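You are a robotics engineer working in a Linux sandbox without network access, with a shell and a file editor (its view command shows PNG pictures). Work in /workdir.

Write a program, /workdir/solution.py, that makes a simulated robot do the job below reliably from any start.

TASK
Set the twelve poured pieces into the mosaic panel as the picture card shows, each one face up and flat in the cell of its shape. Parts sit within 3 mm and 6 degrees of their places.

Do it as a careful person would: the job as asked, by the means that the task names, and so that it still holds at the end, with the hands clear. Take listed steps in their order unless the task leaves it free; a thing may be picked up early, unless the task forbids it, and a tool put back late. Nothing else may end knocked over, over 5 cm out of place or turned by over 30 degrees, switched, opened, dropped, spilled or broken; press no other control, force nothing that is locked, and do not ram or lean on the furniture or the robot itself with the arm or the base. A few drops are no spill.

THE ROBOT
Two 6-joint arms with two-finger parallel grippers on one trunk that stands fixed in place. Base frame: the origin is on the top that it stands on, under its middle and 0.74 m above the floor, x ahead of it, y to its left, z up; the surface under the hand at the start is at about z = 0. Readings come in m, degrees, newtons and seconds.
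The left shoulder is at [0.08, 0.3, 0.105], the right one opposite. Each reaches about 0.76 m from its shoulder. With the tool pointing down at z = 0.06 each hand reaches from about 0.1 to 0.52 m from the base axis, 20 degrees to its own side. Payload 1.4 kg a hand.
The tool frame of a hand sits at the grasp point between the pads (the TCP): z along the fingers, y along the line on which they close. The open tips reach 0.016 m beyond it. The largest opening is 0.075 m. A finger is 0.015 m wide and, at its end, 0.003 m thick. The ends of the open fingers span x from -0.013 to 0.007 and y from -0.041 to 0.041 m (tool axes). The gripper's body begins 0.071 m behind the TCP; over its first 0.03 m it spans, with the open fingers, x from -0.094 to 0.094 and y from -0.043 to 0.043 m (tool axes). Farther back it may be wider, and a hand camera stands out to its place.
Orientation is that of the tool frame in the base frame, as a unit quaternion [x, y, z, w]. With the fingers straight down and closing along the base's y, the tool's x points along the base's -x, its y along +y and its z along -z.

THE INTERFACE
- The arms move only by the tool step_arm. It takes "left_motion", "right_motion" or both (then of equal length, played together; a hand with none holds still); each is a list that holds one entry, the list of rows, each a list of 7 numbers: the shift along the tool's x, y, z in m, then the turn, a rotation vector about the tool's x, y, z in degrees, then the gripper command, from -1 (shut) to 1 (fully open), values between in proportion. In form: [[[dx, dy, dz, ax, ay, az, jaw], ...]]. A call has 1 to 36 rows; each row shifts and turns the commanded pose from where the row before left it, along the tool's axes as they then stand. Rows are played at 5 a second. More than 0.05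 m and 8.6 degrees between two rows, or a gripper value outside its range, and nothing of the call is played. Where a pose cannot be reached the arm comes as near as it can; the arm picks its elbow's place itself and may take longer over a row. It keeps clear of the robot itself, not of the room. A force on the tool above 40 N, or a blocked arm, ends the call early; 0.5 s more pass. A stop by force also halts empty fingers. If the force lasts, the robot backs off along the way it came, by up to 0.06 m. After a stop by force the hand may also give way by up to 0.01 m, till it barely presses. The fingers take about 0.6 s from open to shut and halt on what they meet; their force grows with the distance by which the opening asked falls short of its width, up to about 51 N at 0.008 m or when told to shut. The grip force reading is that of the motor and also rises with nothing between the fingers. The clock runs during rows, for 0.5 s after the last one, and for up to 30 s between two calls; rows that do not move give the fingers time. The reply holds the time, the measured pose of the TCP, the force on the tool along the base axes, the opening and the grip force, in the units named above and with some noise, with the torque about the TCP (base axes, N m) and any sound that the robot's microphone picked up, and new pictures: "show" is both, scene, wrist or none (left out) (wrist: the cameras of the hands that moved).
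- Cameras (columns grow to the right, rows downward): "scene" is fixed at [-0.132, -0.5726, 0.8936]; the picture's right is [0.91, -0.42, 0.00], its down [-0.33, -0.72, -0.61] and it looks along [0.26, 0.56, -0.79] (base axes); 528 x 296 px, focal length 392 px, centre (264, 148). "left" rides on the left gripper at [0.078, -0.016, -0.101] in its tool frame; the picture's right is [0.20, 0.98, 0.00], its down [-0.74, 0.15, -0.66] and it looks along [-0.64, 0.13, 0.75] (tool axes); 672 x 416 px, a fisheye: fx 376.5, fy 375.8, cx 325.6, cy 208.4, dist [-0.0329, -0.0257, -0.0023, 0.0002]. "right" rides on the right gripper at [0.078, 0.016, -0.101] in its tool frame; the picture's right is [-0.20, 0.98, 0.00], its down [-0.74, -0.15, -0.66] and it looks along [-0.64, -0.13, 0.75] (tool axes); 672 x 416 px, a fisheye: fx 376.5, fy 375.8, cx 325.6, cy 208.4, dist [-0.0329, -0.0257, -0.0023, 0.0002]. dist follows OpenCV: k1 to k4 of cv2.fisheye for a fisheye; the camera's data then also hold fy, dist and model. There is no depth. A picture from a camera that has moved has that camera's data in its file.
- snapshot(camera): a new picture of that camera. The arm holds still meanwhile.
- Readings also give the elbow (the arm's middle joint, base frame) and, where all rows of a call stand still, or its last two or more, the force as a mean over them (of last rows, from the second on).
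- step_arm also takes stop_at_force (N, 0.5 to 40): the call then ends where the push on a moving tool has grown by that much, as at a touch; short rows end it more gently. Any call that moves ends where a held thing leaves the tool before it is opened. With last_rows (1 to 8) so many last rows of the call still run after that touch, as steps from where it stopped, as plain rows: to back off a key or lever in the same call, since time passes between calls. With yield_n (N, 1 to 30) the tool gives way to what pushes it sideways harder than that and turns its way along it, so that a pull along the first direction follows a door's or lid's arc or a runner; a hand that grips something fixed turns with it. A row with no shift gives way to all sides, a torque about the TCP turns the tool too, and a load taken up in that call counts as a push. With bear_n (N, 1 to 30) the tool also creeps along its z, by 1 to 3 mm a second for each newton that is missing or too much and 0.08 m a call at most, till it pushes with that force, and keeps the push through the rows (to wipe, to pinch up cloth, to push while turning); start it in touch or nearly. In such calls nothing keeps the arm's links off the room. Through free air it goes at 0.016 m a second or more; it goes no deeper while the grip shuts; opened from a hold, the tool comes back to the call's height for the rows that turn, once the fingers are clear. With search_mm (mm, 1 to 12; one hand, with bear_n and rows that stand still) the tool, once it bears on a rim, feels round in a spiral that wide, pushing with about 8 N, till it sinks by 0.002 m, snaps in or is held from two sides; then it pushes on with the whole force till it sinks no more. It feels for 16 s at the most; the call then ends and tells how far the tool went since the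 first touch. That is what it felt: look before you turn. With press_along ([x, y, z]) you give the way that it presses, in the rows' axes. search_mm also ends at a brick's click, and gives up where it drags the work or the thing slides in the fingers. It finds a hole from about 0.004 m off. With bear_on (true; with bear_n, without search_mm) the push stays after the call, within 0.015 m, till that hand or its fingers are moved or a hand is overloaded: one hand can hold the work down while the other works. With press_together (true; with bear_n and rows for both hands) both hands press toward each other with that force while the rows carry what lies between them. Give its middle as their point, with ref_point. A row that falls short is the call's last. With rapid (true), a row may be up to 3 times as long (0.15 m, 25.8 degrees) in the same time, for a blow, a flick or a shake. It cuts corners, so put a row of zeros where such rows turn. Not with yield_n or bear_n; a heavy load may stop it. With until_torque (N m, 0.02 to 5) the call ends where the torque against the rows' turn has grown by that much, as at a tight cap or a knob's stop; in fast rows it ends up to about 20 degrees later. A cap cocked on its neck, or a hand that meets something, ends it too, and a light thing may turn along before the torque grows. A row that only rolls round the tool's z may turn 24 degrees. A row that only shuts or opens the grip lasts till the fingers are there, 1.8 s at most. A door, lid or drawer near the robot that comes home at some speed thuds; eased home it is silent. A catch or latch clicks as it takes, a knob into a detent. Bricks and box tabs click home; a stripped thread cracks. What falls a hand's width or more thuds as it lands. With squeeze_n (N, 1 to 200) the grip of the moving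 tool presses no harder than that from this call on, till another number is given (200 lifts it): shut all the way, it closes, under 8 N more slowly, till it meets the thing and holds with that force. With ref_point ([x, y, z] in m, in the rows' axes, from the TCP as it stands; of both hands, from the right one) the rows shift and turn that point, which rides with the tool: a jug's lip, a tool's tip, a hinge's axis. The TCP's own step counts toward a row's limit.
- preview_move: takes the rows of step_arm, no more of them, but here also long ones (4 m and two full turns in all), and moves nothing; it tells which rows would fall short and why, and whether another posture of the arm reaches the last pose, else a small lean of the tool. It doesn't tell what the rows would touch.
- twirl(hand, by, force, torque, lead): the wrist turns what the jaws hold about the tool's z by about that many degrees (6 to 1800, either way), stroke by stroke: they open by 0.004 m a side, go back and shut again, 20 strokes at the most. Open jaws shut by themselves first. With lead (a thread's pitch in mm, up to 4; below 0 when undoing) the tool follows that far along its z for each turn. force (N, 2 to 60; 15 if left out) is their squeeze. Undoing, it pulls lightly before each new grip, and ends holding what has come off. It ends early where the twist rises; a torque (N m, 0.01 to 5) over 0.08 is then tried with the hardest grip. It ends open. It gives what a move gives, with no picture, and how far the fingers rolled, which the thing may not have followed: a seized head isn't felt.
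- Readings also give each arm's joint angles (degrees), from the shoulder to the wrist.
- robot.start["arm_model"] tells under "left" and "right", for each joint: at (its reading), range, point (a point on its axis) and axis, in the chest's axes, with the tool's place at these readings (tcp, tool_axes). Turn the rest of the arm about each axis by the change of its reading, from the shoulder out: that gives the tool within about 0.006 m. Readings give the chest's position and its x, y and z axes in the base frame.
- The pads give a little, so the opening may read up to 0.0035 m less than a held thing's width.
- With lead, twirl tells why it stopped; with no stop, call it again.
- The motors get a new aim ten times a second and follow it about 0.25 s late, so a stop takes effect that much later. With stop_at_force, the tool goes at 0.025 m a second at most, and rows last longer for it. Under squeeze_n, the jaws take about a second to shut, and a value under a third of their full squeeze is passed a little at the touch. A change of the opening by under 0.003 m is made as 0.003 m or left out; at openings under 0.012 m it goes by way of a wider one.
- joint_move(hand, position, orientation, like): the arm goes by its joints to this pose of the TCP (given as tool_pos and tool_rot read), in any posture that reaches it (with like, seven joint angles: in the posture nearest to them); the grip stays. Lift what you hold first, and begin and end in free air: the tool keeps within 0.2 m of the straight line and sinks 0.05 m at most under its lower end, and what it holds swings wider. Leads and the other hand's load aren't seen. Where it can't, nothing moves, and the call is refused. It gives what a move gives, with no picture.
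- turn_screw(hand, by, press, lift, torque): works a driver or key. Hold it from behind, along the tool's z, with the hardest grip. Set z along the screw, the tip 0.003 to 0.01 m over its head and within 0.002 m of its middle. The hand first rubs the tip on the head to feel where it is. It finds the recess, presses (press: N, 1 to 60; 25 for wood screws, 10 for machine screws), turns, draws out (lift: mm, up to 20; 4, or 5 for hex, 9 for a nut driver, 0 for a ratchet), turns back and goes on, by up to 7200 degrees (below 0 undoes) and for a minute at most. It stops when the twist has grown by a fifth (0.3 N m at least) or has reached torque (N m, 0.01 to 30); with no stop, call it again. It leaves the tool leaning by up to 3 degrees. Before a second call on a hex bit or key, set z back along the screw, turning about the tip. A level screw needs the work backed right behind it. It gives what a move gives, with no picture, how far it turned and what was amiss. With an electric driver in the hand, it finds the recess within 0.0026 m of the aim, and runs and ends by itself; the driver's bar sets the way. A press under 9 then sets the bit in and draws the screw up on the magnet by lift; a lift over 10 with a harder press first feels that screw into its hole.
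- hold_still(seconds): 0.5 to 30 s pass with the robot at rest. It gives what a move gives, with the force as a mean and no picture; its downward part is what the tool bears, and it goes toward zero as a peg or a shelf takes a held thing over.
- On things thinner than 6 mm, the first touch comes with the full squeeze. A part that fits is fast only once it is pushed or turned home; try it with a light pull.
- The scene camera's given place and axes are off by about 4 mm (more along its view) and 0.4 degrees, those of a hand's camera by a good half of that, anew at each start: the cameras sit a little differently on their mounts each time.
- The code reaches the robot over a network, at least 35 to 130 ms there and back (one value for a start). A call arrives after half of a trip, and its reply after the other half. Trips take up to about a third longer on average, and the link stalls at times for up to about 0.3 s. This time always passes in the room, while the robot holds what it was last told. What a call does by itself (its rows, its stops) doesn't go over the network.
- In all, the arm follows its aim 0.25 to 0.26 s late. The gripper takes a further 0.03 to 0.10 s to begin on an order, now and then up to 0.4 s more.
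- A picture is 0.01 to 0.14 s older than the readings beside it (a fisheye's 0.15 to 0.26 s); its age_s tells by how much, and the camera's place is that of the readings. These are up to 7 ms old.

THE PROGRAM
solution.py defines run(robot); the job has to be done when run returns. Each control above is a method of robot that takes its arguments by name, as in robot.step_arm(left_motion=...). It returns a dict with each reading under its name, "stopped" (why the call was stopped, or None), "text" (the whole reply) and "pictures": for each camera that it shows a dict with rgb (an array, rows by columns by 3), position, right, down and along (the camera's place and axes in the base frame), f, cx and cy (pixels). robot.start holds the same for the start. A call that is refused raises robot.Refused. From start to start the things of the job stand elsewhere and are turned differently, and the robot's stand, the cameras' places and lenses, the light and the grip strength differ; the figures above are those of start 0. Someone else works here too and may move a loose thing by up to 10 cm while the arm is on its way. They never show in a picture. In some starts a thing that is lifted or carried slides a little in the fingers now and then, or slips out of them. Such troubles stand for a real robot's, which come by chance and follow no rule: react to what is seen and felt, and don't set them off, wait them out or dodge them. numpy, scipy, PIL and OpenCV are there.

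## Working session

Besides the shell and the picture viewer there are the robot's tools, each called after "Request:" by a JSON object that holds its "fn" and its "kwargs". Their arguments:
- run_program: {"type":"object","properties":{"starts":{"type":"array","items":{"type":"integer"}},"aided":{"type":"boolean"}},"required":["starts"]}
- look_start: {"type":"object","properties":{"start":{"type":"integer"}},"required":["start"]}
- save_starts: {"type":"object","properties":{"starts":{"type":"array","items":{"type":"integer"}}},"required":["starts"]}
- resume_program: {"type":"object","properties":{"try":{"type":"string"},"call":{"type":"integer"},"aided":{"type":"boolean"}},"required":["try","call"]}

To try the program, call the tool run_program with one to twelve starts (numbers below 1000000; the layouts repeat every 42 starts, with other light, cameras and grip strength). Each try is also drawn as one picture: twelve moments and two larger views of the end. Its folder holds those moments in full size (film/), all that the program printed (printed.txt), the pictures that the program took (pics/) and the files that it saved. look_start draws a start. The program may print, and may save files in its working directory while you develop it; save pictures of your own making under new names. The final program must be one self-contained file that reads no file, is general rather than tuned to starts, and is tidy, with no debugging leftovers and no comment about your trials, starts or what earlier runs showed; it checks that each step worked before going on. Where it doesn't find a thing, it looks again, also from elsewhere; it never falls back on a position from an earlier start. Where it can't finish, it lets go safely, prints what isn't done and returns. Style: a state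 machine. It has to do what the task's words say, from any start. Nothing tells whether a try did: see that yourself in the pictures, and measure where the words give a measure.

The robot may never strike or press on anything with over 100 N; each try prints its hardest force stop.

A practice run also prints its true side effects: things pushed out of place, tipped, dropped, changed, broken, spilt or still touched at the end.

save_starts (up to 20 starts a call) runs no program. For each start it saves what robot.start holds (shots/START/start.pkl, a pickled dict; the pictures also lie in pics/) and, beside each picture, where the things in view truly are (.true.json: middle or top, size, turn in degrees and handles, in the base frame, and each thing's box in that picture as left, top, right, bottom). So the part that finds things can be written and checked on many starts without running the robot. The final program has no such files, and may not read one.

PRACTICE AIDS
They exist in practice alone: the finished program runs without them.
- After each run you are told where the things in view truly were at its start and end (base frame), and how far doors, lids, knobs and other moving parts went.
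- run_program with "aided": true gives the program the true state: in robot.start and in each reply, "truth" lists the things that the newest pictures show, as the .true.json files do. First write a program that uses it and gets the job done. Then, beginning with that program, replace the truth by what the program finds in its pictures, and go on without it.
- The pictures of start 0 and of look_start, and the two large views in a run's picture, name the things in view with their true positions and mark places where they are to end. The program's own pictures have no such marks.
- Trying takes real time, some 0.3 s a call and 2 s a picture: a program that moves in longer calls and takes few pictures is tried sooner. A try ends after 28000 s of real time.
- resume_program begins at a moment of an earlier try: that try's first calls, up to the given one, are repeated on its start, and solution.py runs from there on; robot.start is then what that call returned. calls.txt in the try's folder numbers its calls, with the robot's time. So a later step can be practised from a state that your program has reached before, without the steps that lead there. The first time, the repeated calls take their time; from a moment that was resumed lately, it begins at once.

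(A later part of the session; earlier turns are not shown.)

```bash
cd /workdir; cat src/a_geometry.py src/b_model.py
```

```text
"""Sets the twelve poured pieces into the mosaic panel.

The hand cameras find the panel, the card and the pieces. Each piece is taken by its upper
rim, steered over its cell by sight, let in and looked at again. Lengths are in metres and
angles in radians unless a name says otherwise; poses are 4 x 4 matrices.
"""
import collections
import contextlib
import copy
import functools
import itertools

import cv2
import numpy as np
from scipy.spatial import ConvexHull
from scipy.spatial.transform import Rotation

cv2.setNumThreads(1)
MM = 0.001
DEG = np.pi / 180


# ---------------------------------------------------------------- poses

def turn(vector):
    return cv2.Rodrigues(np.asarray(vector, float))[0]


def turn_vector(matrix):
    return Rotation.from_matrix(matrix).as_rotvec()


def about_x(a):
    return np.array([[1, 0, 0], [0, np.cos(a), -np.sin(a)], [0, np.sin(a), np.cos(a)]])


def about_y(a):
    return np.array([[np.cos(a), 0, np.sin(a)], [0, 1, 0], [-np.sin(a), 0, np.cos(a)]])


def about_z(a):
    return np.array([[np.cos(a), -np.sin(a), 0], [np.sin(a), np.cos(a), 0], [0, 0, 1]])


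def pose(rotation=np.eye(3), position=(0, 0, 0)):
    result = np.eye(4)
    result[:3, :3], result[:3, 3] = rotation, position
    return result


def shift(x=0.0, y=0.0, z=0.0):
    return pose(position=(x, y, z))


def lying(x, y, yaw, z=0.0):
    """The pose of a thing that lies level."""
    return pose(about_z(yaw), (x, y, z))


def raised(p, by):
    return shift(z=by) @ p


def inverse(p):
    return pose(p[:3, :3].T, -p[:3, :3].T @ p[:3, 3])


def moved(p, points):
    return points @ p[:3, :3].T + p[:3, 3]


def nudged(p, step):
    """A pose after a step (shift, then rotation vector) along its own axes."""
    return p @ pose(turn(step[3:]), step[:3])


def step_between(a, b):
    d = inverse(a) @ b
    return np.r_[d[:3, 3], turn_vector(d[:3, :3])]


def yaw_of(p):
    return np.arctan2(p[1, 0] - p[0, 1], p[0, 0] + p[1, 1])


def tilt_of(p):
    return np.arccos(np.clip(p[2, 2], -1, 1))


def levelled(p, z=0.0):
    return lying(p[0, 3], p[1, 3], yaw_of(p), z)


def length(vectors):
    return np.linalg.norm(vectors, axis=-1)


def unit(vectors):
    return vectors / (length(vectors)[..., None] + 1e-12)


def at_height(points, z):
    return np.concatenate([points, np.full(points.shape[:-1] + (1,), z)], axis=-1)


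def lattice(xs, ys):
    return np.stack(np.meshgrid(xs, ys, indexing="ij"), -1)


def spread(a, b, gap, trim=0.0):
    """Evenly spaced points from a to b, leaving out a length at either end."""
    span = length(b - a)
    count = max(1, int((span - 2 * trim) / gap) + 1)
    part = np.linspace(trim, span - trim, count) / span if count > 1 else np.array([0.5])
    return a + (b - a) * part[:, None]


class Polygon:
    """A convex outline with its corners listed anticlockwise; side i starts at corner i."""

    def __init__(self, corners):
        self.corners = np.array(corners, float)
        self.ends = np.roll(self.corners, -1, axis=0)
        along = unit(self.ends - self.corners)
        self.normals = np.c_[along[:, 1], -along[:, 0]]
        self.offsets = (self.normals * self.corners).sum(1)

    def outside(self, points):
        """How far points lie beyond the outline; below zero within it."""
        return (points[..., :2] @ self.normals.T - self.offsets).max(-1)

    def inset(self, by):
        pairs = [[i - 1, i] for i in range(len(self.corners))]
        return Polygon([np.linalg.solve(self.normals[p], self.offsets[p] - by) for p in pairs])

    def middle(self):
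        weights = self.corners[:, 0] * self.ends[:, 1] - self.corners[:, 1] * self.ends[:, 0]
        return weights @ (self.corners + self.ends) / (3 * weights.sum())

    def rim(self, gap):
        return np.concatenate([spread(a, b, gap) for a, b in zip(self.corners, self.ends)])

    def fill(self, gap, margin):
        points = lattice(*[np.arange(-0.04, 0.04, gap)] * 2)
        return points[self.outside(points) < -margin]


def rectangle(x, y):
    return Polygon([(-x, -y), (x, -y), (x, y), (-x, y)])


class Solid:
    """A convex body: its faces, and points along its edges for finding it in a picture."""

    def __init__(self, corners, gap=1.5 * MM, trim=1.5 * MM, shortest=4 * MM):
        self.corners = np.array(corners, float)
        hull = ConvexHull(self.corners)
        self.planes = np.unique(hull.equations.round(7), axis=0)
        rows = []
        for face, plane, others in zip(hull.simplices, hull.equations, hull.neighbors):
            for k in range(3):
                left, right = plane[:3], hull.equations[others[k], :3]
                a, b = self.corners[np.delete(face, k)]
                if left @ right < 0.999 and length(b - a) > shortest:
                    along = unit(np.cross(left, right))
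                    rows += [(p, along, left, right) for p in spread(a, b, gap, trim)]
        self.edges = np.array(rows).reshape(-1, 4, 3)

    def outside(self, points):
        return (points @ self.planes[:, :3].T + self.planes[:, 3]).max(-1)

    def hides(self, eye, points, margin=0.0):
        """Which points lie in or behind the body for an eye; all in the body's frame."""
        start = self.planes[:, :3] @ eye + self.planes[:, 3] - margin
        rate = (points - eye) @ self.planes[:, :3].T + 1e-12
        crossing = -start / rate
        enters = np.where(rate < 0, crossing, 0).max(1).clip(0)
        return enters < np.where(rate > 0, crossing, 1).min(1).clip(max=1)

    def top(self, frame, points):
        """How high the body, at a pose, reaches over points of the table."""
        normals = self.planes[:, :3] @ frame[:3, :3].T + 1e-9
        crossing = ((frame[:3, 3] - points * (1, 1, 0)) @ normals.T - self.planes[:, 3]) / normals[:, 2]
        top = np.where(normals[:, 2] > 0, crossing, np.inf).min(-1)
        return top * (top > np.where(normals[:, 2] > 0, -np.inf, crossing).max(-1))


def prism(outline, low, high, bevel=0.0):
    """The corners of an upright prism, its upper edge bevelled."""
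    levels = [at_height(outline.corners, low), at_height(outline.corners, high - bevel)]
    return np.concatenate(levels + ([at_height(outline.inset(bevel).corners, high)] if bevel else []))


def contour(edges, eye):
    """The edge points, with their directions, that make up a body's outline for an eye."""
    sight = eye - edges[:, 0]
    keep = ((sight * edges[:, 2]).sum(1) > 0) & ((sight * edges[:, 3]).sum(1) <= 0)
    return edges[keep, :2]


# ---------------------------------------------------------------- the things of the job

# Where the panel's ribs meet, in mm from its middle, and the junctions round each cell.
JUNCTIONS = dict(
    A=(-100, -75), B=(-49.4, -75), C=(-13.1, -75), D=(53, -75), E=(100, -75), F=(100, -19.3),
    G=(100, 41.35), H=(100, 75), I=(38, 75), J=(-3.2, 75), K=(-57.7, 75), L=(-100, 75),
    M=(-100, 25.8), N=(-100, -22.8), a=(-62.1, 34.15), b=(-46.1, 22.2), c=(-44.8, -14.1),
    d=(-60.85, -28), e=(-8.6, 36), f=(10.2, 15.7), g=(46.7, 19.1), h=(52.5, 29.4),
    i=(59.7, -14.1), j=(42.8, -37.65), k=(0.25, -30.8), l=(-3.7, -24.05))
CELL_RIMS = "ABdN BCklcd CDjk DEFij NdcbaM clfeb lkjigf iFGhg MaKL abeJK efghIJ hGHI".split()

# The picture on the card, row by row from the top: a letter for the hue of each 5 mm
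# square, in steps of 15 degrees from a (pink) over f (yellow) and q (blue) to u (violet).
PICTURE = """
    ttuutrqqpoooooomkiijjjkiggffffgffeeeeeee ttuutrrqpoooooomkiijjjkiggffffgfeeeeeeee
    ttuusqrqoooooonljiijjjkjggfgfgffeeeeeeee tuutsqqqonoooonljiikjjkjggfgfffeeeeeeeee
    uuutsqqqonoooonlkjikkjjkhggggfeeeeeeeeee uuutrqqqonooooomlkjjjkjkigggffeeeeeeeedd
    uuutrqqqpnoooooomlkjjjjjjgggggeeeeeeeedd uuutrqqqpoooooooonmlkjjjkhggggeeeeeeedcc
    uuutsqrqponoooooooonnljjjigggfeeeeeedccc uuttsqqqrpnoooooooooonkjjjggggeeeeeedccc
    uutttrqqqqqonooooooooomjjjggggeeeeeecccc tttttsqqqqqpoonnoooooonjjjggffeeeeedcccc
    tttttsqqqqqqqppppoonoonkjkggggeeeeedcccc qrstttrqqrqqqrqqqppnoonkjkgggfeeeedccccc
    qqqrssrqqqrqqqqrrqpooomjjjgggfeeeedccccc qqqqqqqqqqqrqrqqrqooonljjhgffeeeeedccccc
    qqqqqqqqqqqrqqqqqooolllkigggfeeeedcccccc oopqqqqqqqrqqqqpoooojjkjgggffeeeedcccccc
    ooooopqqqqppoppooomljjkggggfeeeedccccccb oooooooopooppponnmkkjhggggfeeeedccccccba
    ooonnooooopppolklkkjhggggfeeeeedcccccbaa oonooooopoonnmjjkmigffffffeeeedcccccbbaa
    ooooonmmmmmmlkkkihggffffeeeeeecccccbbaaa noonmmljkmllllligggffffeeeeeedcccccbaaaa
    ooomklllmlmmkihhgggggfeeeeeeedccccbaaaaa oonkjllllkljihhggggffeeeeeedcccccbbaaaaa
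    oomkikklmkjhggggggffeeeeeeecccccbbaaaabb onljjjjkkiggggggggfeeeeeeeecccdcbaaaaaba
    omkijjjkjhggggggggeeeeeeeedcccccbbaaabaa nmjijijkiggffggggfeeeeeeedcccccbbbaaabaa
""".split()
HUES = np.array([[ord(letter) - ord("a") for letter in row] for row in PICTURE]) * 15 * DEG

THICKNESS = 16 * MM
BEVEL = 1.2 * MM
INSET = 1.95 * MM
FLOOR = 14 * MM
RIB_TOP = 21 * MM
RIB_SECTION = np.array([(1.28, 14), (1.0, 20.65), (0.75, 20.95)]) * MM
BOARD = rectangle(111.8 * MM, 86.8 * MM)
BOARD_SOLID = Solid([*prism(BOARD, 2.4 * MM, FLOOR, 1.2 * MM), *at_height(BOARD.inset(1.8 * MM).corners, 0)],
                    gap=4 * MM, trim=4 * MM, shortest=0.05)
RIB_FIELD = rectangle(101 * MM, 76 * MM)
RIB_FIELD_SOLID = Solid(prism(RIB_FIELD, FLOOR, RIB_TOP), shortest=1)


def hue_at(points):
    """The picture's hue, as a unit vector, at points of the panel."""
    row = np.clip((75 * MM - points[..., 1]) / (5 * MM), 0, 29).astype(int)
    column = np.clip((100 * MM + points[..., 0]) / (5 * MM), 0, 39).astype(int)
    return np.stack([np.cos(HUES[row, column]), np.sin(HUES[row, column])], -1)


def paint(hues):
    """A hue and its threefold angle, so that a product tells near hues from the same."""
    angle, strength = np.arctan2(hues[..., 1:], hues[..., :1]), length(hues)[..., None]
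    return np.concatenate([hues, strength * np.cos(3 * angle), strength * np.sin(3 * angle)], -1)


def rib_solid(a, b):
    across = unit(np.array([b[1] - a[1], a[0] - b[0]]))
    corners = [(*(end + side * half * across), z) for end in (a, b) for side in (-1, 1) for half, z in RIB_SECTION]
    return Solid(corners, gap=3 * MM, trim=4 * MM, shortest=10 * MM)


RIBS = [[np.array(JUNCTIONS[name]) * MM for name in ends]
        for ends in sorted({min(rim[i - 1], rim[i]) + max(rim[i - 1], rim[i])
                            for rim in CELL_RIMS for i in range(len(rim))})]
RIB_EDGES = np.concatenate([rib_solid(a, b).edges for a, b in RIBS])


class Shape:
    """One piece. Its frame has the panel's axes and lies under its middle.

    Its face and sides are painted, its back is bare. Its rests are the poses in which it can
    lie on a table: face up, face down and, with its face toward x, on a side.
    """

    def __init__(self, rim):
        self.cell = Polygon([np.array(JUNCTIONS[name]) * MM for name in rim])
        middle = self.cell.inset(INSET).middle()
        self.seat = shift(*middle, FLOOR)
        self.outline = outline = Polygon(self.cell.inset(INSET).corners - middle)
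        self.solid = Solid(prism(outline, 0, THICKNESS, BEVEL))
        self.lid = Solid([*at_height(outline.corners, THICKNESS - BEVEL),
                          *at_height(outline.inset(BEVEL).corners, THICKNESS)], gap=2.5 * MM)
        self.core = Solid(prism(outline.inset(0.5 * MM), 0, THICKNESS - 0.6 * MM, BEVEL), shortest=1)
        self.rests = [np.eye(4), pose(about_x(np.pi), (0, 0, THICKNESS))]
        self.perches = []
        face = outline.fill(5 * MM, 2 * MM)
        patches = [(at_height(face, THICKNESS), (0, 0, 1)), (at_height(face, 0), (0, 0, -1))]
        for a, b, (x, y), offset in zip(outline.corners, outline.ends, outline.normals, outline.offsets):
            patches += [(at_height(spread(a, b, 4.5 * MM, 2 * MM), z * THICKNESS), (x, y, 0)) for z in (0.2, 0.5, 0.8)]
            if min((a - b) @ a, (b - a) @ b) > 6 * MM * length(a - b):
                self.rests.append(pose([(0, 0, 1), (-y, x, 0), (-x, -y, 0)], (-THICKNESS / 2, 0, offset)))
            far = -(outline.corners @ (x, y)).min()
            lean = np.arcsin((RIB_TOP - FLOOR) / (far + offset))
            self.perches.append(nudged(shift(2.5 * MM * x, 2.5 * MM * y, far * np.sin(lean)), (0, 0, 0, lean * y, -lean * x, 0)))
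        self.skin = np.concatenate([points for points, _ in patches])
        self.normals = np.concatenate([np.tile(normal, (len(points), 1)) for points, normal in patches])
        self.paint = paint(self.hues(self.skin)) * (self.normals[:, 2:] >= 0)

    def hues(self, points):
        return hue_at(points[..., :2] + self.seat[:2, 3])

    def rest_nearest(self, place):
        return int(np.argmax([place[2, :3] @ rest[2, :3] for rest in self.rests]))

    def misfit(self, place):
        """How far the piece, at a pose on the panel, stands over its seat: sideways, and its highest corner."""
        corners = moved(inverse(self.seat) @ place, at_height(self.outline.corners, 0))
        return self.outline.outside(corners).max(), corners[:, 2].max()


FACE_UP, FACE_DOWN = 0, 1
SHAPES = [Shape(rim) for rim in CELL_RIMS]

# The card leans back from its foot; its frame has x along the foot and y away from the robot.
CARD_SCALE = 1.47
CARD_PICTURE = pose(about_x(60 * DEG), (0, 0, 0.006)) @ shift(y=0.132)
CARD_SOLID = Solid([(x, y, z) for x in (-0.21, 0.21) for y, z in ((0, 0), (0, 0.008), (0.148, 0.265), (0.193, 0))], shortest=1)
CARD_EDGES = np.array([(moved(CARD_PICTURE, at_height(point * CARD_SCALE, 0)), CARD_PICTURE[:3, :2] @ unit(a - b))
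                       for field in (shape.cell.inset(1.2 * MM) for shape in SHAPES)
                       for a, b in zip(field.corners, field.ends) if length(a - b) > 0.012
                       for point in spread(a, b, 3 * MM, 3 * MM)])
BOTTLE_RADIUS, BOTTLE_HEIGHT = 0.027, 0.186


# ---------------------------------------------------------------- the hand

OPEN = 75 * MM
TIP = 16 * MM
# A finger's cross-sections from the tip upward: z, x from, x to, thickness (mm, tool axes).
FINGER = np.array([(16, -7.2, 5.3, 3.2), (-12.3, -28.5, 6.2, 7.6), (-44, -55, 6.5, 20.4),
                   (-62, -70, 7, 23)]) * MM


def hand_solids(opening):
    """The parts of the hand that its camera sees, in the tool's frame."""
    parts = [[(x, side * (opening / 2 + y), z) for z, *span, thick in FINGER[k:k + 2]
              for x in span for y in (0, thick)] for side in (-1, 1) for k in range(3)]
    wide = max(opening / 2 + 0.024, 0.045)
    parts.append(list(itertools.product((-0.096, 0.006), (-wide, wide), (-0.09, -0.067))))
    return [Solid(corners, shortest=1) for corners in parts]


def finger_contour(opening):
    """Points and directions along the outline of both fingers, as the camera sees it."""
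    (z0, back, front, end), (z1, back1, front1, knee), (z2, _, front2, root) = FINGER[:3]
    chain = np.array([(back1, 0.5 * MM, z1), (back, 0.5 * MM, z0), (front, 0.5 * MM, z0),
                      (front, end, z0), (front1, knee, z1), (front2, root, z2)]) + (0, opening / 2, 0)
    return np.array([(point, side * unit(a - b)) for side in (-1, 1)
                     for a, b in zip(chain[:-1] * (1, side, 1), chain[1:] * (1, side, 1))
                     for point in spread(a, b, 0.5 * MM if length(a - b) < 5 * MM else 2 * MM, 0.7 * MM)])
```

```bash
cd /workdir; cat src/c_vision.py src/d_arm.py src/e_belief.py
```

```text
# ---------------------------------------------------------------- pictures

OPPONENTS = np.array([[0.71, -0.71, 0], [0.41, 0.41, -0.82], [0.35, 0.35, 0.35]], np.float32)
# Kinds of edge by what lies within: the cue that falls there, by how many pixels it may be off, its weight.
VIVID, DARK, GOLD, LIT, BARE = range(5)
CUE, SLOP, WEIGHT = np.array([0, 1, 2, 3, 2]), np.array([1.2, 1.2, 1.2, 1.8, 1.5]), np.array([1, 1, 1, 1, 0.3])


def sample(image, uv):
    """An image's values at any array of pixel positions."""
    flat = uv.reshape(-1, 2).astype(np.float32)
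    grid = np.pad(flat, ((0, 512 - len(flat) % 512), (0, 0))).reshape(-1, 512, 2)
    values = cv2.remap(image, grid, None, cv2.INTER_LINEAR, borderMode=cv2.BORDER_REPLICATE)
    return values.reshape(-1, *image.shape[2:])[:len(flat)].reshape(uv.shape[:-1] + image.shape[2:])


def ramp(value, low, high):
    return np.clip((value - low) / (high - low), 0, 1)


def doubt_of(sideways, height, tilt, yaw):
    """The covariance of a pose from standard deviations in mm and degrees."""
    return np.diag(np.square([sideways * MM, sideways * MM, height * MM, tilt * DEG, tilt * DEG, yaw * DEG]))


class View:
    """An arm's newest picture and the cues drawn from its colours; points are in the tool's frame."""

    def __init__(self, arm):
        picture = arm.picture
        self.arm, self.side, self.joints, self.opening = arm, arm.side, arm.joints, arm.opening
        self.hand = hand_solids(arm.opening)
        self.focal = np.array([picture["f"], picture["fy"]])
        self.centre = np.array([picture["cx"], picture["cy"]])
        self.lens = [*picture["dist"][::-1], 1]
        rgb = cv2.GaussianBlur(np.asarray(picture["rgb"], np.float32), (0, 0), 0.6)
        self.size = np.array(rgb.shape[1::-1])
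        self.colour = rgb @ OPPONENTS.T
        red, green, blue = cv2.split(np.log(rgb + 10))
        warm, yellow = red - green, (red + green) / 2 - blue
        vivid = ramp(np.hypot(warm - 0.12, yellow - yellow.clip(-0.1, 0.42)), 0.13, 0.42)
        gold = ramp(yellow - np.abs(warm - 0.2).clip(0.2) + 0.2, 0.25, 0.8)
        bright = np.maximum(np.maximum(red, green), blue)
        self.cues = cv2.merge([vivid, -1.5 * bright, gold, vivid + 0.8 * bright])
        bare = ((vivid < 0.1) & (yellow > 0.18) & (bright > np.percentile(bright, 40)))
        usual = np.median(bright[bare]) if bare.any() else np.median(bright)
        white = ramp(-np.hypot(warm, yellow), -0.22, -0.12) * ramp(bright - usual, -0.3, 0.05)
        self.tones = (255 * cv2.merge([vivid, ramp(usual - bright, 0.3, 0.55), white])).astype(np.uint8)

    def eye(self, frame=np.eye(4)):
        return (inverse(frame) @ self.arm.camera)[:3, 3]

    def looks_down_on(self, frame):
        return self.eye(frame)[2] > 0.42 * length(self.eye(frame)) - 0.04

    def pixels(self, points):
        points = moved(inverse(self.arm.camera), points)
        radius = np.hypot(points[..., 0], points[..., 1]) + 1e-12
        angle = np.arctan2(radius, points[..., 2])
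        bent = np.where(angle < 1.2, angle * np.polyval(self.lens, angle ** 2), 10)
        return points[..., :2] * (bent / radius)[..., None] * self.focal + self.centre

    def frames(self, uv, border=4):
        return ((uv > border) & (uv < self.size - 1 - border)).all(-1) & (
            length((uv - self.centre) / self.focal) < 0.92)

    def shows(self, points, bodies=()):
        """Which points are in the picture, hidden neither by the hand nor by (solid, pose) bodies."""
        shown = self.frames(self.pixels(points))
        for solid in self.hand:
            shown[shown] = ~solid.hides(self.eye(), points[shown], 1.5 * MM)
        for solid, frame in bodies:
            shown[shown] = ~solid.hides(self.eye(frame), moved(inverse(frame), points[shown]), 0.4 * MM)
        return shown

    def hues(self, points):
        """The hue at points as a vector, as long as the colour is vivid."""
        uv = self.pixels(points)
        return unit(sample(self.colour, uv)[..., :2]) * sample(self.tones, uv)[..., :1] / 255

    def brightness(self, points):
        return sample(self.colour, self.pixels(points))[..., 2]

    def tones_at(self, points):
        """How vivid, how dark and how white points look, each from 0 to 1."""
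        return np.moveaxis(sample(self.tones, self.pixels(points)), -1, 0) / np.float32(255)

    def grain(self):
        tint = self.colour[..., :2] / (self.colour[..., 2:] + 20)
        return cv2.GaussianBlur(tint, (0, 0), 0.8) - cv2.GaussianBlur(tint, (0, 0), 3)

    def contrast(self):
        smooth = cv2.GaussianBlur(self.colour, (0, 0), 1)
        change = np.hypot(*map(length, np.gradient(smooth, axis=(0, 1))))
        return ramp(change / (smooth[..., 2] + 30), 0.02, 0.1)

    def pattern(self, points):
        """The fine marbling at a list of points, whatever the light, as one unit vector."""
        return unit(sample(self.grain, self.pixels(points)).reshape(*points.shape[:-2], -1))

    def edges_near(self, uv, normals, cue, reach):
        """Offsets and strengths of the three best edges along each normal, the cue falling."""
        side = int(np.clip(reach, 4, 8))
        steps = np.arange(-2 * reach - side, 2 * reach + side + 1) / 2
        across = np.c_[normals[:, 1], -normals[:, 0]][:, None]
        line = uv[:, None] + normals[:, None] * steps[:, None]
        lines = np.stack([line - 1.2 * across, line, line + 1.2 * across])
        colour = sample(self.colour, lines).mean(0)
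        sums = sample(self.cues, lines).mean(0)[np.arange(len(uv)), :, cue].cumsum(1)
        at = np.arange(side, len(steps) - side)
        fall = (sums[:, at - 1] - sums[:, at - side] - sums[:, at + side] + sums[:, at + 1]) / (side - 1)
        before, here, after = (length(colour[:, at + k + 2] - colour[:, at + k - 2]) for k in (-1, 0, 1))
        strength = (here > before) * (here >= after) * ramp(here, 3, 15) * (1 + here / 200)
        strength *= (0.35 if reach <= 2 else 0.03) + ramp(fall, 0.03, 0.4)
        offsets = steps[at] + 0.25 * (after - before) / np.maximum(2 * here - before - after, 1e-6)
        best = np.argsort(-strength, axis=1)[:, :3]
        return np.take_along_axis(offsets, best, 1).clip(-reach, reach), np.take_along_axis(strength, best, 1)


class Fit:
    """A body's pose, got by drawing its outline onto the picture's edges.

    outline(pose) gives the visible edge points with their directions, and the kind of each.
    The guess is trusted as far as its covariance, doubt, says. Edges are sought within the
    given reaches in pixels, one round each. support is the share of points that found one.
    """

    def __init__(self, view, outline, guess, doubt, reaches, start=None):
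        self.pose, self.support, self.count = guess if start is None else start, 0.0, 0
        self.information = np.zeros((6, 6))
        prior = np.linalg.inv(doubt)
        for reach in reaches:
            edges, kinds = outline(self.pose)
            points, along, self.count = edges[:, 0], edges[:, 1], len(edges)
            if self.count < 12:
                self.support = 0.0
                return
            uv, *beside = view.pixels(moved(self.pose, points + np.eye(4, 3, -1)[:, None] * 1e-5))
            slopes = (np.stack(beside, 1) - uv[:, None]) / 1e-5
            tangents = unit((slopes * along[..., None]).sum(1))
            normals = np.c_[-tangents[:, 1], tangents[:, 0]]
            rates = (slopes * normals[:, None]).sum(2)
            jacobian = np.c_[rates, np.cross(points, rates)]
            offsets, strengths = view.edges_near(uv, normals, CUE[kinds], reach)
            pull = prior @ step_between(guess, self.pose)
            step = np.zeros(6)
            for width in np.geomspace(reach / 2, max(0.5, reach / 6), 7):
                weights = strengths * np.exp(-0.5 * ((offsets - (jacobian @ step)[:, None]) / width) ** 2)
                weights /= weights.sum(1, keepdims=True) + 0.15
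                noise = (2.5 * width) ** 2
                self.information = jacobian.T @ (jacobian * weights.sum(1)[:, None]) / noise
                step = np.linalg.solve(self.information + prior, jacobian.T @ (weights * offsets).sum(1) / noise - pull)
            self.pose = nudged(self.pose, step)
            agrees = (strengths * (np.abs(offsets - (jacobian @ step)[:, None]) < SLOP[kinds, None])).max(1) > 0.3
            self.support = np.average(agrees, weights=WEIGHT[kinds])
            self.agrees, self.points = agrees, points  #D

    def merit(self):
        """The support, marked down where little of the body was in sight."""
        return self.support * min(1, self.count / 40)


# ---------------------------------------------------------------- the arms

SIDES = {"left": 1, "right": -1}
DOWN = np.diag([-1.0, 1.0, -1.0])
LOWEST = np.array([-148, -88, 2, -88, 2, -118]) * DEG
HIGHEST = np.array([173, 118, 175, 88, 178, 118]) * DEG
UPPER_ARM, FOREARM, WRIST = 0.264, np.array([0.245, 0, 0.06]), 0.074
WRIST_TO_TOOL = np.array([0.044, 0, 0.1663])
SHOULDER_OFFSET = 0.02
CRANK = np.arctan2(FOREARM[2], FOREARM[0])


def arm_base(side):
    return np.array([0.06, 0.3 * side, 0.105])


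def skeleton(side, q):
    """Shoulder, elbow and both wrist joints, and the tool's pose, at six joint angles."""
    r = about_z(-side * q[0])
    shoulder = arm_base(side) + r[:, 0] * SHOULDER_OFFSET
    r = r @ about_y(q[1])
    elbow = shoulder + r[:, 2] * UPPER_ARM
    r = r @ about_y(q[2] - np.pi / 2)
    bend = elbow + r @ FOREARM
    r = r @ about_y(q[3] - np.pi / 2)
    wrist = bend - r[:, 2] * WRIST
    r = r @ about_x(side * (q[4] - np.pi / 2)) @ about_z(side * q[5]) @ DOWN
    return np.array([shoulder, elbow, bend, wrist]), pose(r, wrist + r @ WRIST_TO_TOOL)


def tool_at(side, q):
    return skeleton(side, q)[1]


def joints_for(side, tool):
    """The joint angles for a tool pose; beyond its reach the arm is taken as stretched."""
    wrist = tool[:3, 3] - tool[:3, :3] @ WRIST_TO_TOOL - arm_base(side)
    bearing = np.arctan2(wrist[1], wrist[0])
    r = about_z(-bearing) @ tool[:3, :3] @ DOWN
    pitch, roll = np.arctan2(r[0, 2], r[2, 2]), -np.arcsin(min(1, max(-1, r[1, 2])))
    out = np.hypot(wrist[0], wrist[1]) - SHOULDER_OFFSET + WRIST * np.sin(pitch)
    up = wrist[2] + WRIST * np.cos(pitch)
    fore = length(FOREARM)
    elbow = np.arccos(min(1, max(-1, (out ** 2 + up ** 2 - UPPER_ARM ** 2 - fore ** 2) / (2 * UPPER_ARM * fore))))
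    lift = np.arctan2(out, up) - np.arctan2(fore * np.sin(elbow), UPPER_ARM + fore * np.cos(elbow))
    return np.array([-side * bearing, lift, elbow + CRANK, pitch + np.pi - lift - elbow - CRANK,
                     np.pi / 2 + side * roll, side * np.arctan2(r[1, 0], r[1, 1])])


def slack(q):
    """How far the joints are from their ends, and the elbow from being nearly straight."""
    return min((q - LOWEST).min(), (HIGHEST - q).min(), (q[2] - CRANK - 15 * DEG) / 2)



class Interrupted(Exception):
    """A move fell short: something was in the way, the reach ended or the load was lost."""


class Arm:
    """Drives one soft arm to readings of its joints: rows are queued, then played together."""

    FRICTION = np.array([0.15, 0.33, 0.22, 0.27, 0.3, 0.27]) * DEG

    def __init__(self, robot, hand):
        self.robot, self.hand, self.side = robot, hand, SIDES[hand]
        self.sag = np.zeros(6)
        self.rows = []
        self.gap = OPEN
        self.read(robot.start)
        self.aim = self.tool
        axes = np.array([self.picture[name] for name in ("right", "down", "along")]).T
        self.camera = inverse(self.tool) @ pose(turn(turn_vector(axes)), self.picture["position"])

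    def read(self, reply):
        self.tool = pose(Rotation.from_quat(reply[self.hand + "_tool_rot"]).as_matrix(), reply[self.hand + "_tool_pos"])
        self.joints = self.goal = joints_for(self.side, self.tool)
        self.opening = reply[self.hand + "_opening"]
        self.picture = reply.get("pictures", {}).get(self.hand)

    def jump(self, joints):
        """Goes through free air by the joints, after which the commanded pose is known exactly."""
        aim = tool_at(self.side, joints + self.sag)
        self.read(self.robot.joint_move(
            hand=self.hand, position=aim[:3, 3].tolist(), like=np.insert(joints / DEG, 2, 0).tolist(),
            orientation=Rotation.from_matrix(aim[:3, :3]).as_quat().tolist()))
        self.aim = aim

    def row(self, start, end):
        step = step_between(start, end)
        return [*step[:3].tolist(), *(step[3:] / DEG).tolist(), 2 * min(float(self.gap), OPEN) / OPEN - 1]

    def can_follow(self, postures):
        """Whether the robot would take the arm through these postures, 36 at the most."""
        if self.rows:
            self.play(look=False)
        aims = [self.aim] + [tool_at(self.side, joints) for joints in postures]
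        reply = self.robot.preview_move(**{self.hand + "_motion": [list(map(self.row, aims, aims[1:]))]})
        note("preview", reply["text"])  #D
        return "would fall short" not in reply["text"]

    def head_for(self, joints, stride=0.045, rows=1):
        """Queues a straight move, aimed beyond the goal by what friction will hold back."""
        if slack(joints) < -4 * DEG:
            raise Interrupted("the goal is beyond the joints' range")
        heading = np.clip((joints - self.goal) / (0.1 * DEG), -1, 1)
        step = step_between(self.aim, tool_at(self.side, joints + self.sag + self.FRICTION * heading))
        count = max(rows, int(length(step[:3]) / stride) + 1, int(length(step[3:]) / (8.4 * DEG)) + 1)
        aims = [nudged(self.aim, step * k / count) for k in range(count + 1)]
        self.rows += map(self.row, aims, aims[1:])
        self.aim, self.goal = aims[-1], joints

    def wait(self, rows):
        self.rows += [self.row(self.aim, self.aim)] * rows

    def play(self, look=True, free=True):
        """Plays the queued rows and lets the arm settle. In free air it learns how it sags."""
        self.wait(2)
        rows, self.rows, goal = self.rows, [], self.goal
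        while rows:
            part, rows = rows[:36], rows[36:]
            reply = self.robot.step_arm(**{self.hand + "_motion": [part]}, show="wrist" if look and not rows else "none")
            note("move", self.hand, self.joints, goal, joints_for(self.side, self.aim), self.sag.copy(), free)  #D
            self.read(reply)
            if reply["stopped"] or "out of reach" in reply["text"]:
                self.aim = self.tool
                raise Interrupted(reply["stopped"] or "out of reach")
        short = length((tool_at(self.side, goal) - self.tool)[:3, 3])
        force = length(reply.get(self.hand + "_mean force", reply[self.hand + "_ft_force"]))
        if short > 0.03 or free and short > 3 * MM and force > 7.5:
            raise Interrupted("something is in the way")
        if free:
            self.sag = np.clip(self.sag + 0.6 * (goal - self.joints), -1.7 * DEG, 1.7 * DEG)


# ---------------------------------------------------------------- where things are

PIECES = set(range(len(SHAPES)))
PANEL, CARD = len(SHAPES), len(SHAPES) + 1


class Belief:
    """A Kalman filter over the places of the things and the errors of the arms' readings.

    An arm has six joint offsets, a fixed error of its tool's pose, and a passing one that
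    fades as it moves. A thing has x, y and yaw.
    """

    JOINT_DOUBT = np.array([1, 1, 1.5, 2, 1.5, 2.5]) * DEG
    FIXED_DOUBT = np.array([3 * MM, 3 * MM, 2 * MM, DEG, DEG, DEG])
    PASSING_DOUBT = np.array([2 * MM, 2 * MM, 1.2 * MM, 0.7 * DEG, 0.7 * DEG, 0.7 * DEG])
    FIT_DOUBT, CARD_FIT_DOUBT = doubt_of(0.1, 0.15, 0.1, 0.1), doubt_of(4, 5, 2, 1)

    def __init__(self):
        doubt = np.r_[np.tile(np.r_[self.JOINT_DOUBT, self.FIXED_DOUBT, self.PASSING_DOUBT], 2), np.ones(3 * CARD + 3)]
        self.mean, self.covariance = np.zeros(len(doubt)), np.diag(doubt ** 2)
        self.last = {side: np.zeros(6) for side in SIDES.values()}
        self.known = set()

    @staticmethod
    def arm_slots(side):
        return np.arange(18) + (0 if side > 0 else 18)

    @staticmethod
    def thing_slots(thing):
        return np.arange(3) + 36 + 3 * thing

    def place(self, thing):
        return lying(*self.mean[self.thing_slots(thing)])

    def enter(self, thing, place, doubt=0.03):
        """Takes a thing to lie at a place, whatever was known of it."""
        slots = self.thing_slots(thing)
        self.mean[slots] = place[0, 3], place[1, 3], yaw_of(place)
        self.covariance[slots] = self.covariance[:, slots] = 0
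        self.covariance[slots, slots] = np.array([doubt, doubt, 15 * doubt]) ** 2
        self.known.add(thing)

    def loosen(self, thing, by):
        slots = self.thing_slots(thing)
        self.covariance[slots, slots] += np.array([by, by, 10 * by]) ** 2

    def fading(self, side, joints):
        return np.exp(-length(joints - self.last[side]) / (100 * DEG))

    def arm_at(self, side, joints):
        slots, keep = self.arm_slots(side)[12:], self.fading(side, joints) * 0.97
        self.mean[slots] *= keep
        self.covariance[slots] *= keep
        self.covariance[:, slots] *= keep
        self.covariance[slots, slots] += (1 - keep ** 2) * self.PASSING_DOUBT ** 2
        self.last[side] = joints

    def tool(self, side, joints):
        """The true pose of a tool at a reading of its joints."""
        errors = self.mean[self.arm_slots(side)]
        return nudged(tool_at(side, joints + errors[:6]), errors[6:12] + errors[12:] * self.fading(side, joints))

    def joints(self, side, tool):
        """The reading at which a tool truly has a pose."""
        errors = self.mean[self.arm_slots(side)]
        passing = errors[12:] * self.fading(side, joints_for(side, tool) - errors[:6])
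        return joints_for(side, tool @ inverse(nudged(np.eye(4), errors[6:12] + passing))) - errors[:6]

    def expect(self, side, thing):
        """A thing's pose in the tool's frame, the state's slots it depends on, and its slopes."""
        def seen(x):
            return inverse(nudged(tool_at(side, self.last[side] + x[:6]), x[6:12] + x[12:18])) @ lying(*x[18:])
        slots = np.r_[self.arm_slots(side), self.thing_slots(thing)]
        state = self.mean[slots]
        here = seen(state)
        changes = np.array([inverse(here) @ seen(state + d) for d in np.eye(21) * 1e-5]) / 1e-5
        return here, slots, np.c_[changes[:, :3, 3], changes[:, 2, 1], changes[:, 0, 2], changes[:, 1, 0]].T

    def doubt(self, side, thing):
        """The covariance of a thing's expected pose, along its own axes."""
        _, slots, slopes = self.expect(side, thing)
        return slopes @ self.covariance[np.ix_(slots, slots)] @ slopes.T

    def update(self, side, thing, seen, information):
        """Takes in a thing's pose in the tool's frame; a big surprise means that it was moved."""
        noise = np.linalg.inv(information + np.eye(6)) + (self.CARD_FIT_DOUBT if thing == CARD else self.FIT_DOUBT)
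        for _ in range(2):
            here, slots, slopes = self.expect(side, thing)
            surprise = step_between(here, seen)
            shared = self.covariance[:, slots] @ slopes.T
            weight = np.linalg.inv(slopes @ shared[slots] + noise)
            note("update", side, thing, surprise, surprise @ weight @ surprise)  #D
            if surprise @ weight @ surprise < 50:
                self.mean += shared @ weight @ surprise
                self.covariance -= shared @ weight @ shared.T
                self.covariance = (self.covariance + self.covariance.T) / 2
                return True
            self.enter(thing, self.tool(side, self.last[side]) @ seen)
        return False
```

```bash
cd /workdir; cat src/e_spot.py
```

```text
# ---------------------------------------------------------------- spotting things in a picture

GRID = 4 * MM
TABLE = lattice(np.arange(-0.06, 0.8, GRID), np.arange(-0.75, 0.9, GRID))
PATCH = lattice(*[np.arange(-12, 13) * GRID] * 2)
YAWS = np.arange(36) * 10 * DEG


def piece_template(shape, yaw):
    points = PATCH @ about_z(yaw)[:2, :2]
    beyond = shape.outline.outside(points)
    inside = ramp(-beyond, -GRID / 2, GRID / 2)
    template = np.dstack([inside - 0.7 * (1 - inside) * (beyond < 9 * MM),
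                          0.5 * inside[..., None] * paint(shape.hues(points))])
    return template.ravel() / (template[..., 0].clip(0).sum() - template[..., 0].clip(max=0).sum() + inside.sum())


PIECE_TEMPLATES = np.array([piece_template(shape, yaw) for shape in SHAPES for yaw in YAWS], np.float32)


def peaks(image, width, least):
    """Rows and columns of the local maxima, highest first."""
    found = np.argwhere((image == cv2.dilate(image, np.ones((width, width), np.uint8))) & (image > least))
    kept = []
    for at in found[np.argsort(-image[tuple(found.T)])]:
        if all(length(at - other) > width / 2 for other in kept):
            kept.append(at)
    return kept


def piece_guesses(view, to_tool, bodies, height=0.0):
    """For each vivid patch at a height, the likeliest pieces with their places."""
    top, foot = (moved(to_tool, at_height(TABLE, height + z)) for z in (THICKNESS, 2 * MM))
    shown = view.shows(top, bodies)
    vivid = np.minimum(view.tones_at(top)[0], view.tones_at(foot)[0]) * shown
    layers = np.dstack([2 * vivid - shown, paint(unit(view.hues(top)) * vivid[..., None])]).astype(np.float32)
    layers = np.pad(layers, ((15, 15), (15, 15), (0, 0)))
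    steps = np.array(list(itertools.product(range(-3, 4), repeat=2)))
    for row, column in peaks(cv2.GaussianBlur(vivid, (0, 0), 3), 11, 0.45):
        patches = np.array([layers[r:r + 25, c:c + 25].ravel() for r, c in steps + (row + 3, column + 3)])
        scores = (patches @ PIECE_TEMPLATES.T).reshape(len(steps), len(SHAPES), len(YAWS))
        best = scores.max(0)
        best *= (best >= np.roll(best, 1, 1)) & (best >= np.roll(best, -1, 1))
        order = [np.unravel_index(k, best.shape) for k in np.argsort(-best, axis=None)[:4]]
        yield [(int(piece), lying(*(TABLE[row, column] + GRID * steps[scores[:, piece, k].argmax()]), YAWS[k], height))
               for piece, k in order if best[piece, k] > 0.4]


def likeness(view, piece, frame, bodies=()):
    """How well the colours on a piece at a pose agree with its part of the picture."""
    shape, points = SHAPES[piece], moved(frame, SHAPES[piece].skin)
    facing = (unit(view.eye(frame) - shape.skin) * shape.normals).sum(1).clip(0) * view.shows(points, bodies)
    hues = view.hues(points)
    seen = paint(hues) * np.where(shape.normals[:, 2] < 0, ramp(length(hues), 0.8, 1), 1)[:, None]
    return (facing @ (seen * shape.paint).sum(1) + 2) / (facing @ (length(seen) * 2 ** 0.5 + 0.1 * length(shape.paint)) + 2)


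def panel_guesses(view, to_tool):
    """(score, place) of the two patches most like the panel, empty or filled."""
    table = TABLE[::2, ::2]
    points = moved(to_tool, at_height(table, FLOOR))
    vivid, dark, _ = view.tones_at(points)
    covered = ((2 * np.maximum(vivid, dark) - 1) * view.shows(points)).astype(np.float32)
    scores = []
    for yaw in YAWS[:18]:
        beyond = BOARD.outside(lattice(*[np.arange(-21, 22) * 2 * GRID] * 2) @ about_z(yaw)[:2, :2])
        template = np.where(beyond < 0, 1, -1.5 * (beyond < 0.024)).astype(np.float32)
        scores.append(cv2.filter2D(covered, -1, template / np.abs(template).sum(), borderType=cv2.BORDER_CONSTANT))
    best, turned = np.max(scores, 0), np.argmax(scores, 0)
    return [(best[row, column], lying(*table[row, column], YAWS[turned[row, column]]))
            for row, column in peaks(best, 15, 0.2)[:2]]


def card_guess(looks):
    """The card's frame from (view, base to tool) pairs: where the colours of its picture fit best."""
    points = lattice(np.linspace(-0.105, 0.105, 15), np.linspace(-0.08, 0.08, 9)).reshape(-1, 2)
    points = np.concatenate([points[RIB_FIELD.outside(points) < -3 * MM], RIB_FIELD.inset(3 * MM).rim(0.03),
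                             RIB_FIELD.inset(-6 * MM).rim(0.03)])
    inside = RIB_FIELD.outside(points) < 0
    wanted, face = hue_at(points), moved(CARD_PICTURE, at_height(points * CARD_SCALE, 0))

    def score(places):
        spots = np.array([moved(lying(*place), face) for place in places])
        total = np.zeros(len(places))
        for view, to_tool in looks:
            seen = moved(to_tool, spots)
            vivid, dark, _ = view.tones_at(seen)
            agree = np.where(inside, (view.hues(seen) * wanted).sum(-1) - 0.5 * vivid - 0.2, 0.5 * (dark - vivid))
            total += (agree * view.shows(seen)).sum(1)
        return total

    places = np.array(list(itertools.product(np.arange(0.35, 0.8, 0.04), np.arange(-0.5, 0.6, 0.05),
                                             np.arange(-120, -59, 30) * DEG)))
    for step in (0.02, 0.01, 0.01, 0.005, 0.005, 0.0025):
        best = places[score(places).argmax()]
        places = best + np.array(list(itertools.product((-1, 0, 1), repeat=3))) * (step, step, 8 * step)
    return lying(*places[score(places).argmax()])


def find_bottles(looks, card):
    """Where bottles stand: a light label between two bands of one vivid colour."""
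    table = TABLE[::2, ::2]
    total, count = np.zeros(table.shape[:2], np.float32), np.zeros(table.shape[:2], np.float32)
    for view, to_tool in looks:
        out = unit(view.eye(to_tool)[:2] - table)
        front, across = table + out * BOTTLE_RADIUS, out[..., ::-1] * (0.014, -0.014)
        low, label, high = (np.array([moved(to_tool, at_height(front + side * across, z)) for side in (-1, 0, 1) for z in heights])
                            for heights in ((0.019, 0.041), (0.063, 0.089), (0.107, 0.117)))
        bands = (view.hues(low).mean(0) * view.hues(high).mean(0)).sum(-1).clip(0)
        lighter = ramp(view.brightness(label).mean(0) / (view.brightness(low).mean(0) + 1), 1, 1.3)
        shown = view.shows(low[2], [(CARD_SOLID, to_tool @ card)]) & view.shows(high[2])
        total += shown * bands * lighter * (1 - view.tones_at(label)[0].mean(0))
        count += shown
    score = total / (count + 0.3)
    note("bottles", [(table[tuple(at)], score[tuple(at)], count[tuple(at)]) for at in peaks(score, 9, 0.1)])  #D
    return [table[row, column] for row, column in peaks(score, 9, 0.28)]


def find_clutter(looks):
    """The squares of the table that no view shows free of white, dark or vivid things."""
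    free = np.zeros(TABLE.shape[:2], bool)
    for view, to_tool in looks:
        low, high = (moved(to_tool, at_height(TABLE, z)) for z in (0.012, 0.035))
        vivid, dark, _ = view.tones_at(low)
        free |= view.shows(low) & view.shows(high) & (np.maximum(np.maximum(vivid, dark), view.tones_at(high)[2]) < 0.6)
    return ~free


class Leftovers:
    """What a view shows round a point beyond the things that are known, as a map of one level.

    It rates poses of a piece, which lies anyhow, by how much of that they account for.
    """

    LEVEL, CELL, HALF = FLOOR + THICKNESS, 1.5 * MM, 150

    def __init__(self, view, to_tool, middle, panel, seated, bodies):
        self.eye, self.corner = view.eye(to_tool), middle - self.HALF * self.CELL
        points = at_height(lattice(*[np.arange(2 * self.HALF + 1) * self.CELL] * 2) + self.corner, self.LEVEL)
        seen, on_table = moved(to_tool, points), moved(to_tool, self.carried(points, 0))
        self.shown, self.paint = view.shows(seen), paint(view.hues(seen)).astype(np.float32)
        self.contrast = sample(view.contrast, view.pixels(seen)) * self.shown
        pictured = (self.paint * paint(hue_at(moved(inverse(panel), points)))).sum(-1) > 0.7 * length(self.paint)
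        self.novel = view.shows(on_table, bodies) & (view.shows(on_table, seated) | ~pictured)
        self.bare = -ramp(view.tones_at(seen)[0], 0.6, 1) - 0.5 * self.contrast

    def carried(self, points, z):
        """Points moved along the lines of sight to a height."""
        return self.eye + (points - self.eye) * ((self.eye[2] - z) / (self.eye[2] - points[..., 2:]).clip(0.01))

    def cells(self, points):
        cells = ((self.carried(points, self.LEVEL)[..., :2] - self.corner) / self.CELL + 0.5).astype(int).clip(0, 2 * self.HALF)
        return cells[..., 0], cells[..., 1]

    def vividness(self, points):
        return (length(self.paint) * self.novel)[self.cells(points)]

    def rate(self, shape, turns, positions, thinning):
        eyes = np.einsum("nij,ni->nj", turns, self.eye - positions)[:, None]
        skin, normals, wanted, edges = (each[::thinning] for each in (shape.skin, shape.normals, shape.paint, shape.solid.edges[::3]))
        cells = self.cells(skin @ turns.transpose(0, 2, 1) + positions[:, None])
        match = ((self.paint[cells] * wanted).sum(-1) - 1).clip(-1)
        match = np.where(normals[:, 2] < 0, self.bare[cells], np.minimum(match, self.novel[cells]))
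        facing = (unit(eyes - skin) * normals).sum(-1).clip(0) * self.shown[cells]
        contrast = cv2.GaussianBlur(self.contrast, (0, 0), 0.6 * thinning)
        contrast = contrast[self.cells(edges[:, 0] @ turns.transpose(0, 2, 1) + positions[:, None])]
        in_sight = ((eyes - edges[:, 0]) * edges[:, 2]).sum(-1) > 0
        return (facing * match).sum(1) / len(skin) * 4 + 0.5 * (contrast * in_sight).sum(1) / (in_sight.sum(1) + 1)


def fallen_guesses(maps, piece, middle, heights):
    """(rating, pose) of the best few ways in which a piece may lie round a point, on a relief.

    Random poses are rated by some maps of leftovers, and the best are varied by less and less.
    """
    shape, dice = SHAPES[piece], np.random.default_rng(0)
    ground = at_height(lattice(*[np.arange(-150, 151) * 1.5 * MM] * 2) + middle, 0)
    relief, rests = heights(ground), np.array(shape.rests)
    feet = np.concatenate([at_height(points, z) for z in (0, THICKNESS)
                           for points in (shape.outline.inset(1.5 * MM).rim(3 * MM), shape.outline.fill(9 * MM, 5 * MM))])

    def dropped(samples):
        rest = rests[samples[:, 5].astype(int)]
        turns = Rotation.from_rotvec(at_height(samples[:, 3:5], 0)) * Rotation.from_euler("z", samples[:, 2:3])
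        turns = turns.as_matrix() @ rest[:, :3, :3]
        under = feet @ turns.transpose(0, 2, 1) + at_height(samples[:, None, :2], 0)
        cells = ((under[..., :2] - middle) / (1.5 * MM) + 150.5).astype(int).clip(0, 300)
        return turns, np.c_[samples[:, :2], (relief[cells[..., 0], cells[..., 1]] - under[..., 2]).max(1)]

    def rate(samples, thinning):
        turns, positions = dropped(samples)
        return np.mean([each.rate(shape, turns, positions, thinning) for each in maps], 0) - 0.2 * length(samples[:, 3:5])

    likely = sum(each.vividness(ground + (relief[..., None] + 0.012) * (0, 0, 1)) for each in maps) ** 2
    likely = cv2.GaussianBlur(likely, (0, 0), 8) * np.exp(-(length(ground[..., :2] - middle) / 0.12) ** 2) + 1e-9
    count, finds = 2500, []
    for rest in range(len(rests)):
        places = ground.reshape(-1, 3)[dice.choice(likely.size, count, p=likely.ravel() / likely.sum()), :2]
        tilts = dice.normal(size=(count, 2)) * dice.choice((0, 15 * DEG), (count, 1))
        samples = np.c_[places, dice.uniform(-np.pi, np.pi, count), tilts, np.full(count, rest)]
        for spread_mm, keep, thinning in ((4, 100, 5), (3, 50, 3), (2, 30, 3), (1.5, 20, 2), (1, 15, 1), (0.5, 10, 1)):
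            best = samples[np.argsort(-rate(samples, thinning))[:keep]]
            steps = dice.normal(size=(keep * 12, 6)) * spread_mm * (MM, MM, 2.5 * DEG, 1.5 * DEG, 1.5 * DEG, 0)
            samples = np.concatenate([best, np.repeat(best, 12, 0) + steps])
        ratings = rate(samples, 1)
        finds.append((ratings.max(), pose(*[each[0] for each in dropped(samples[[ratings.argmax()]])])))
    return sorted(finds, key=lambda find: -find[0])
```

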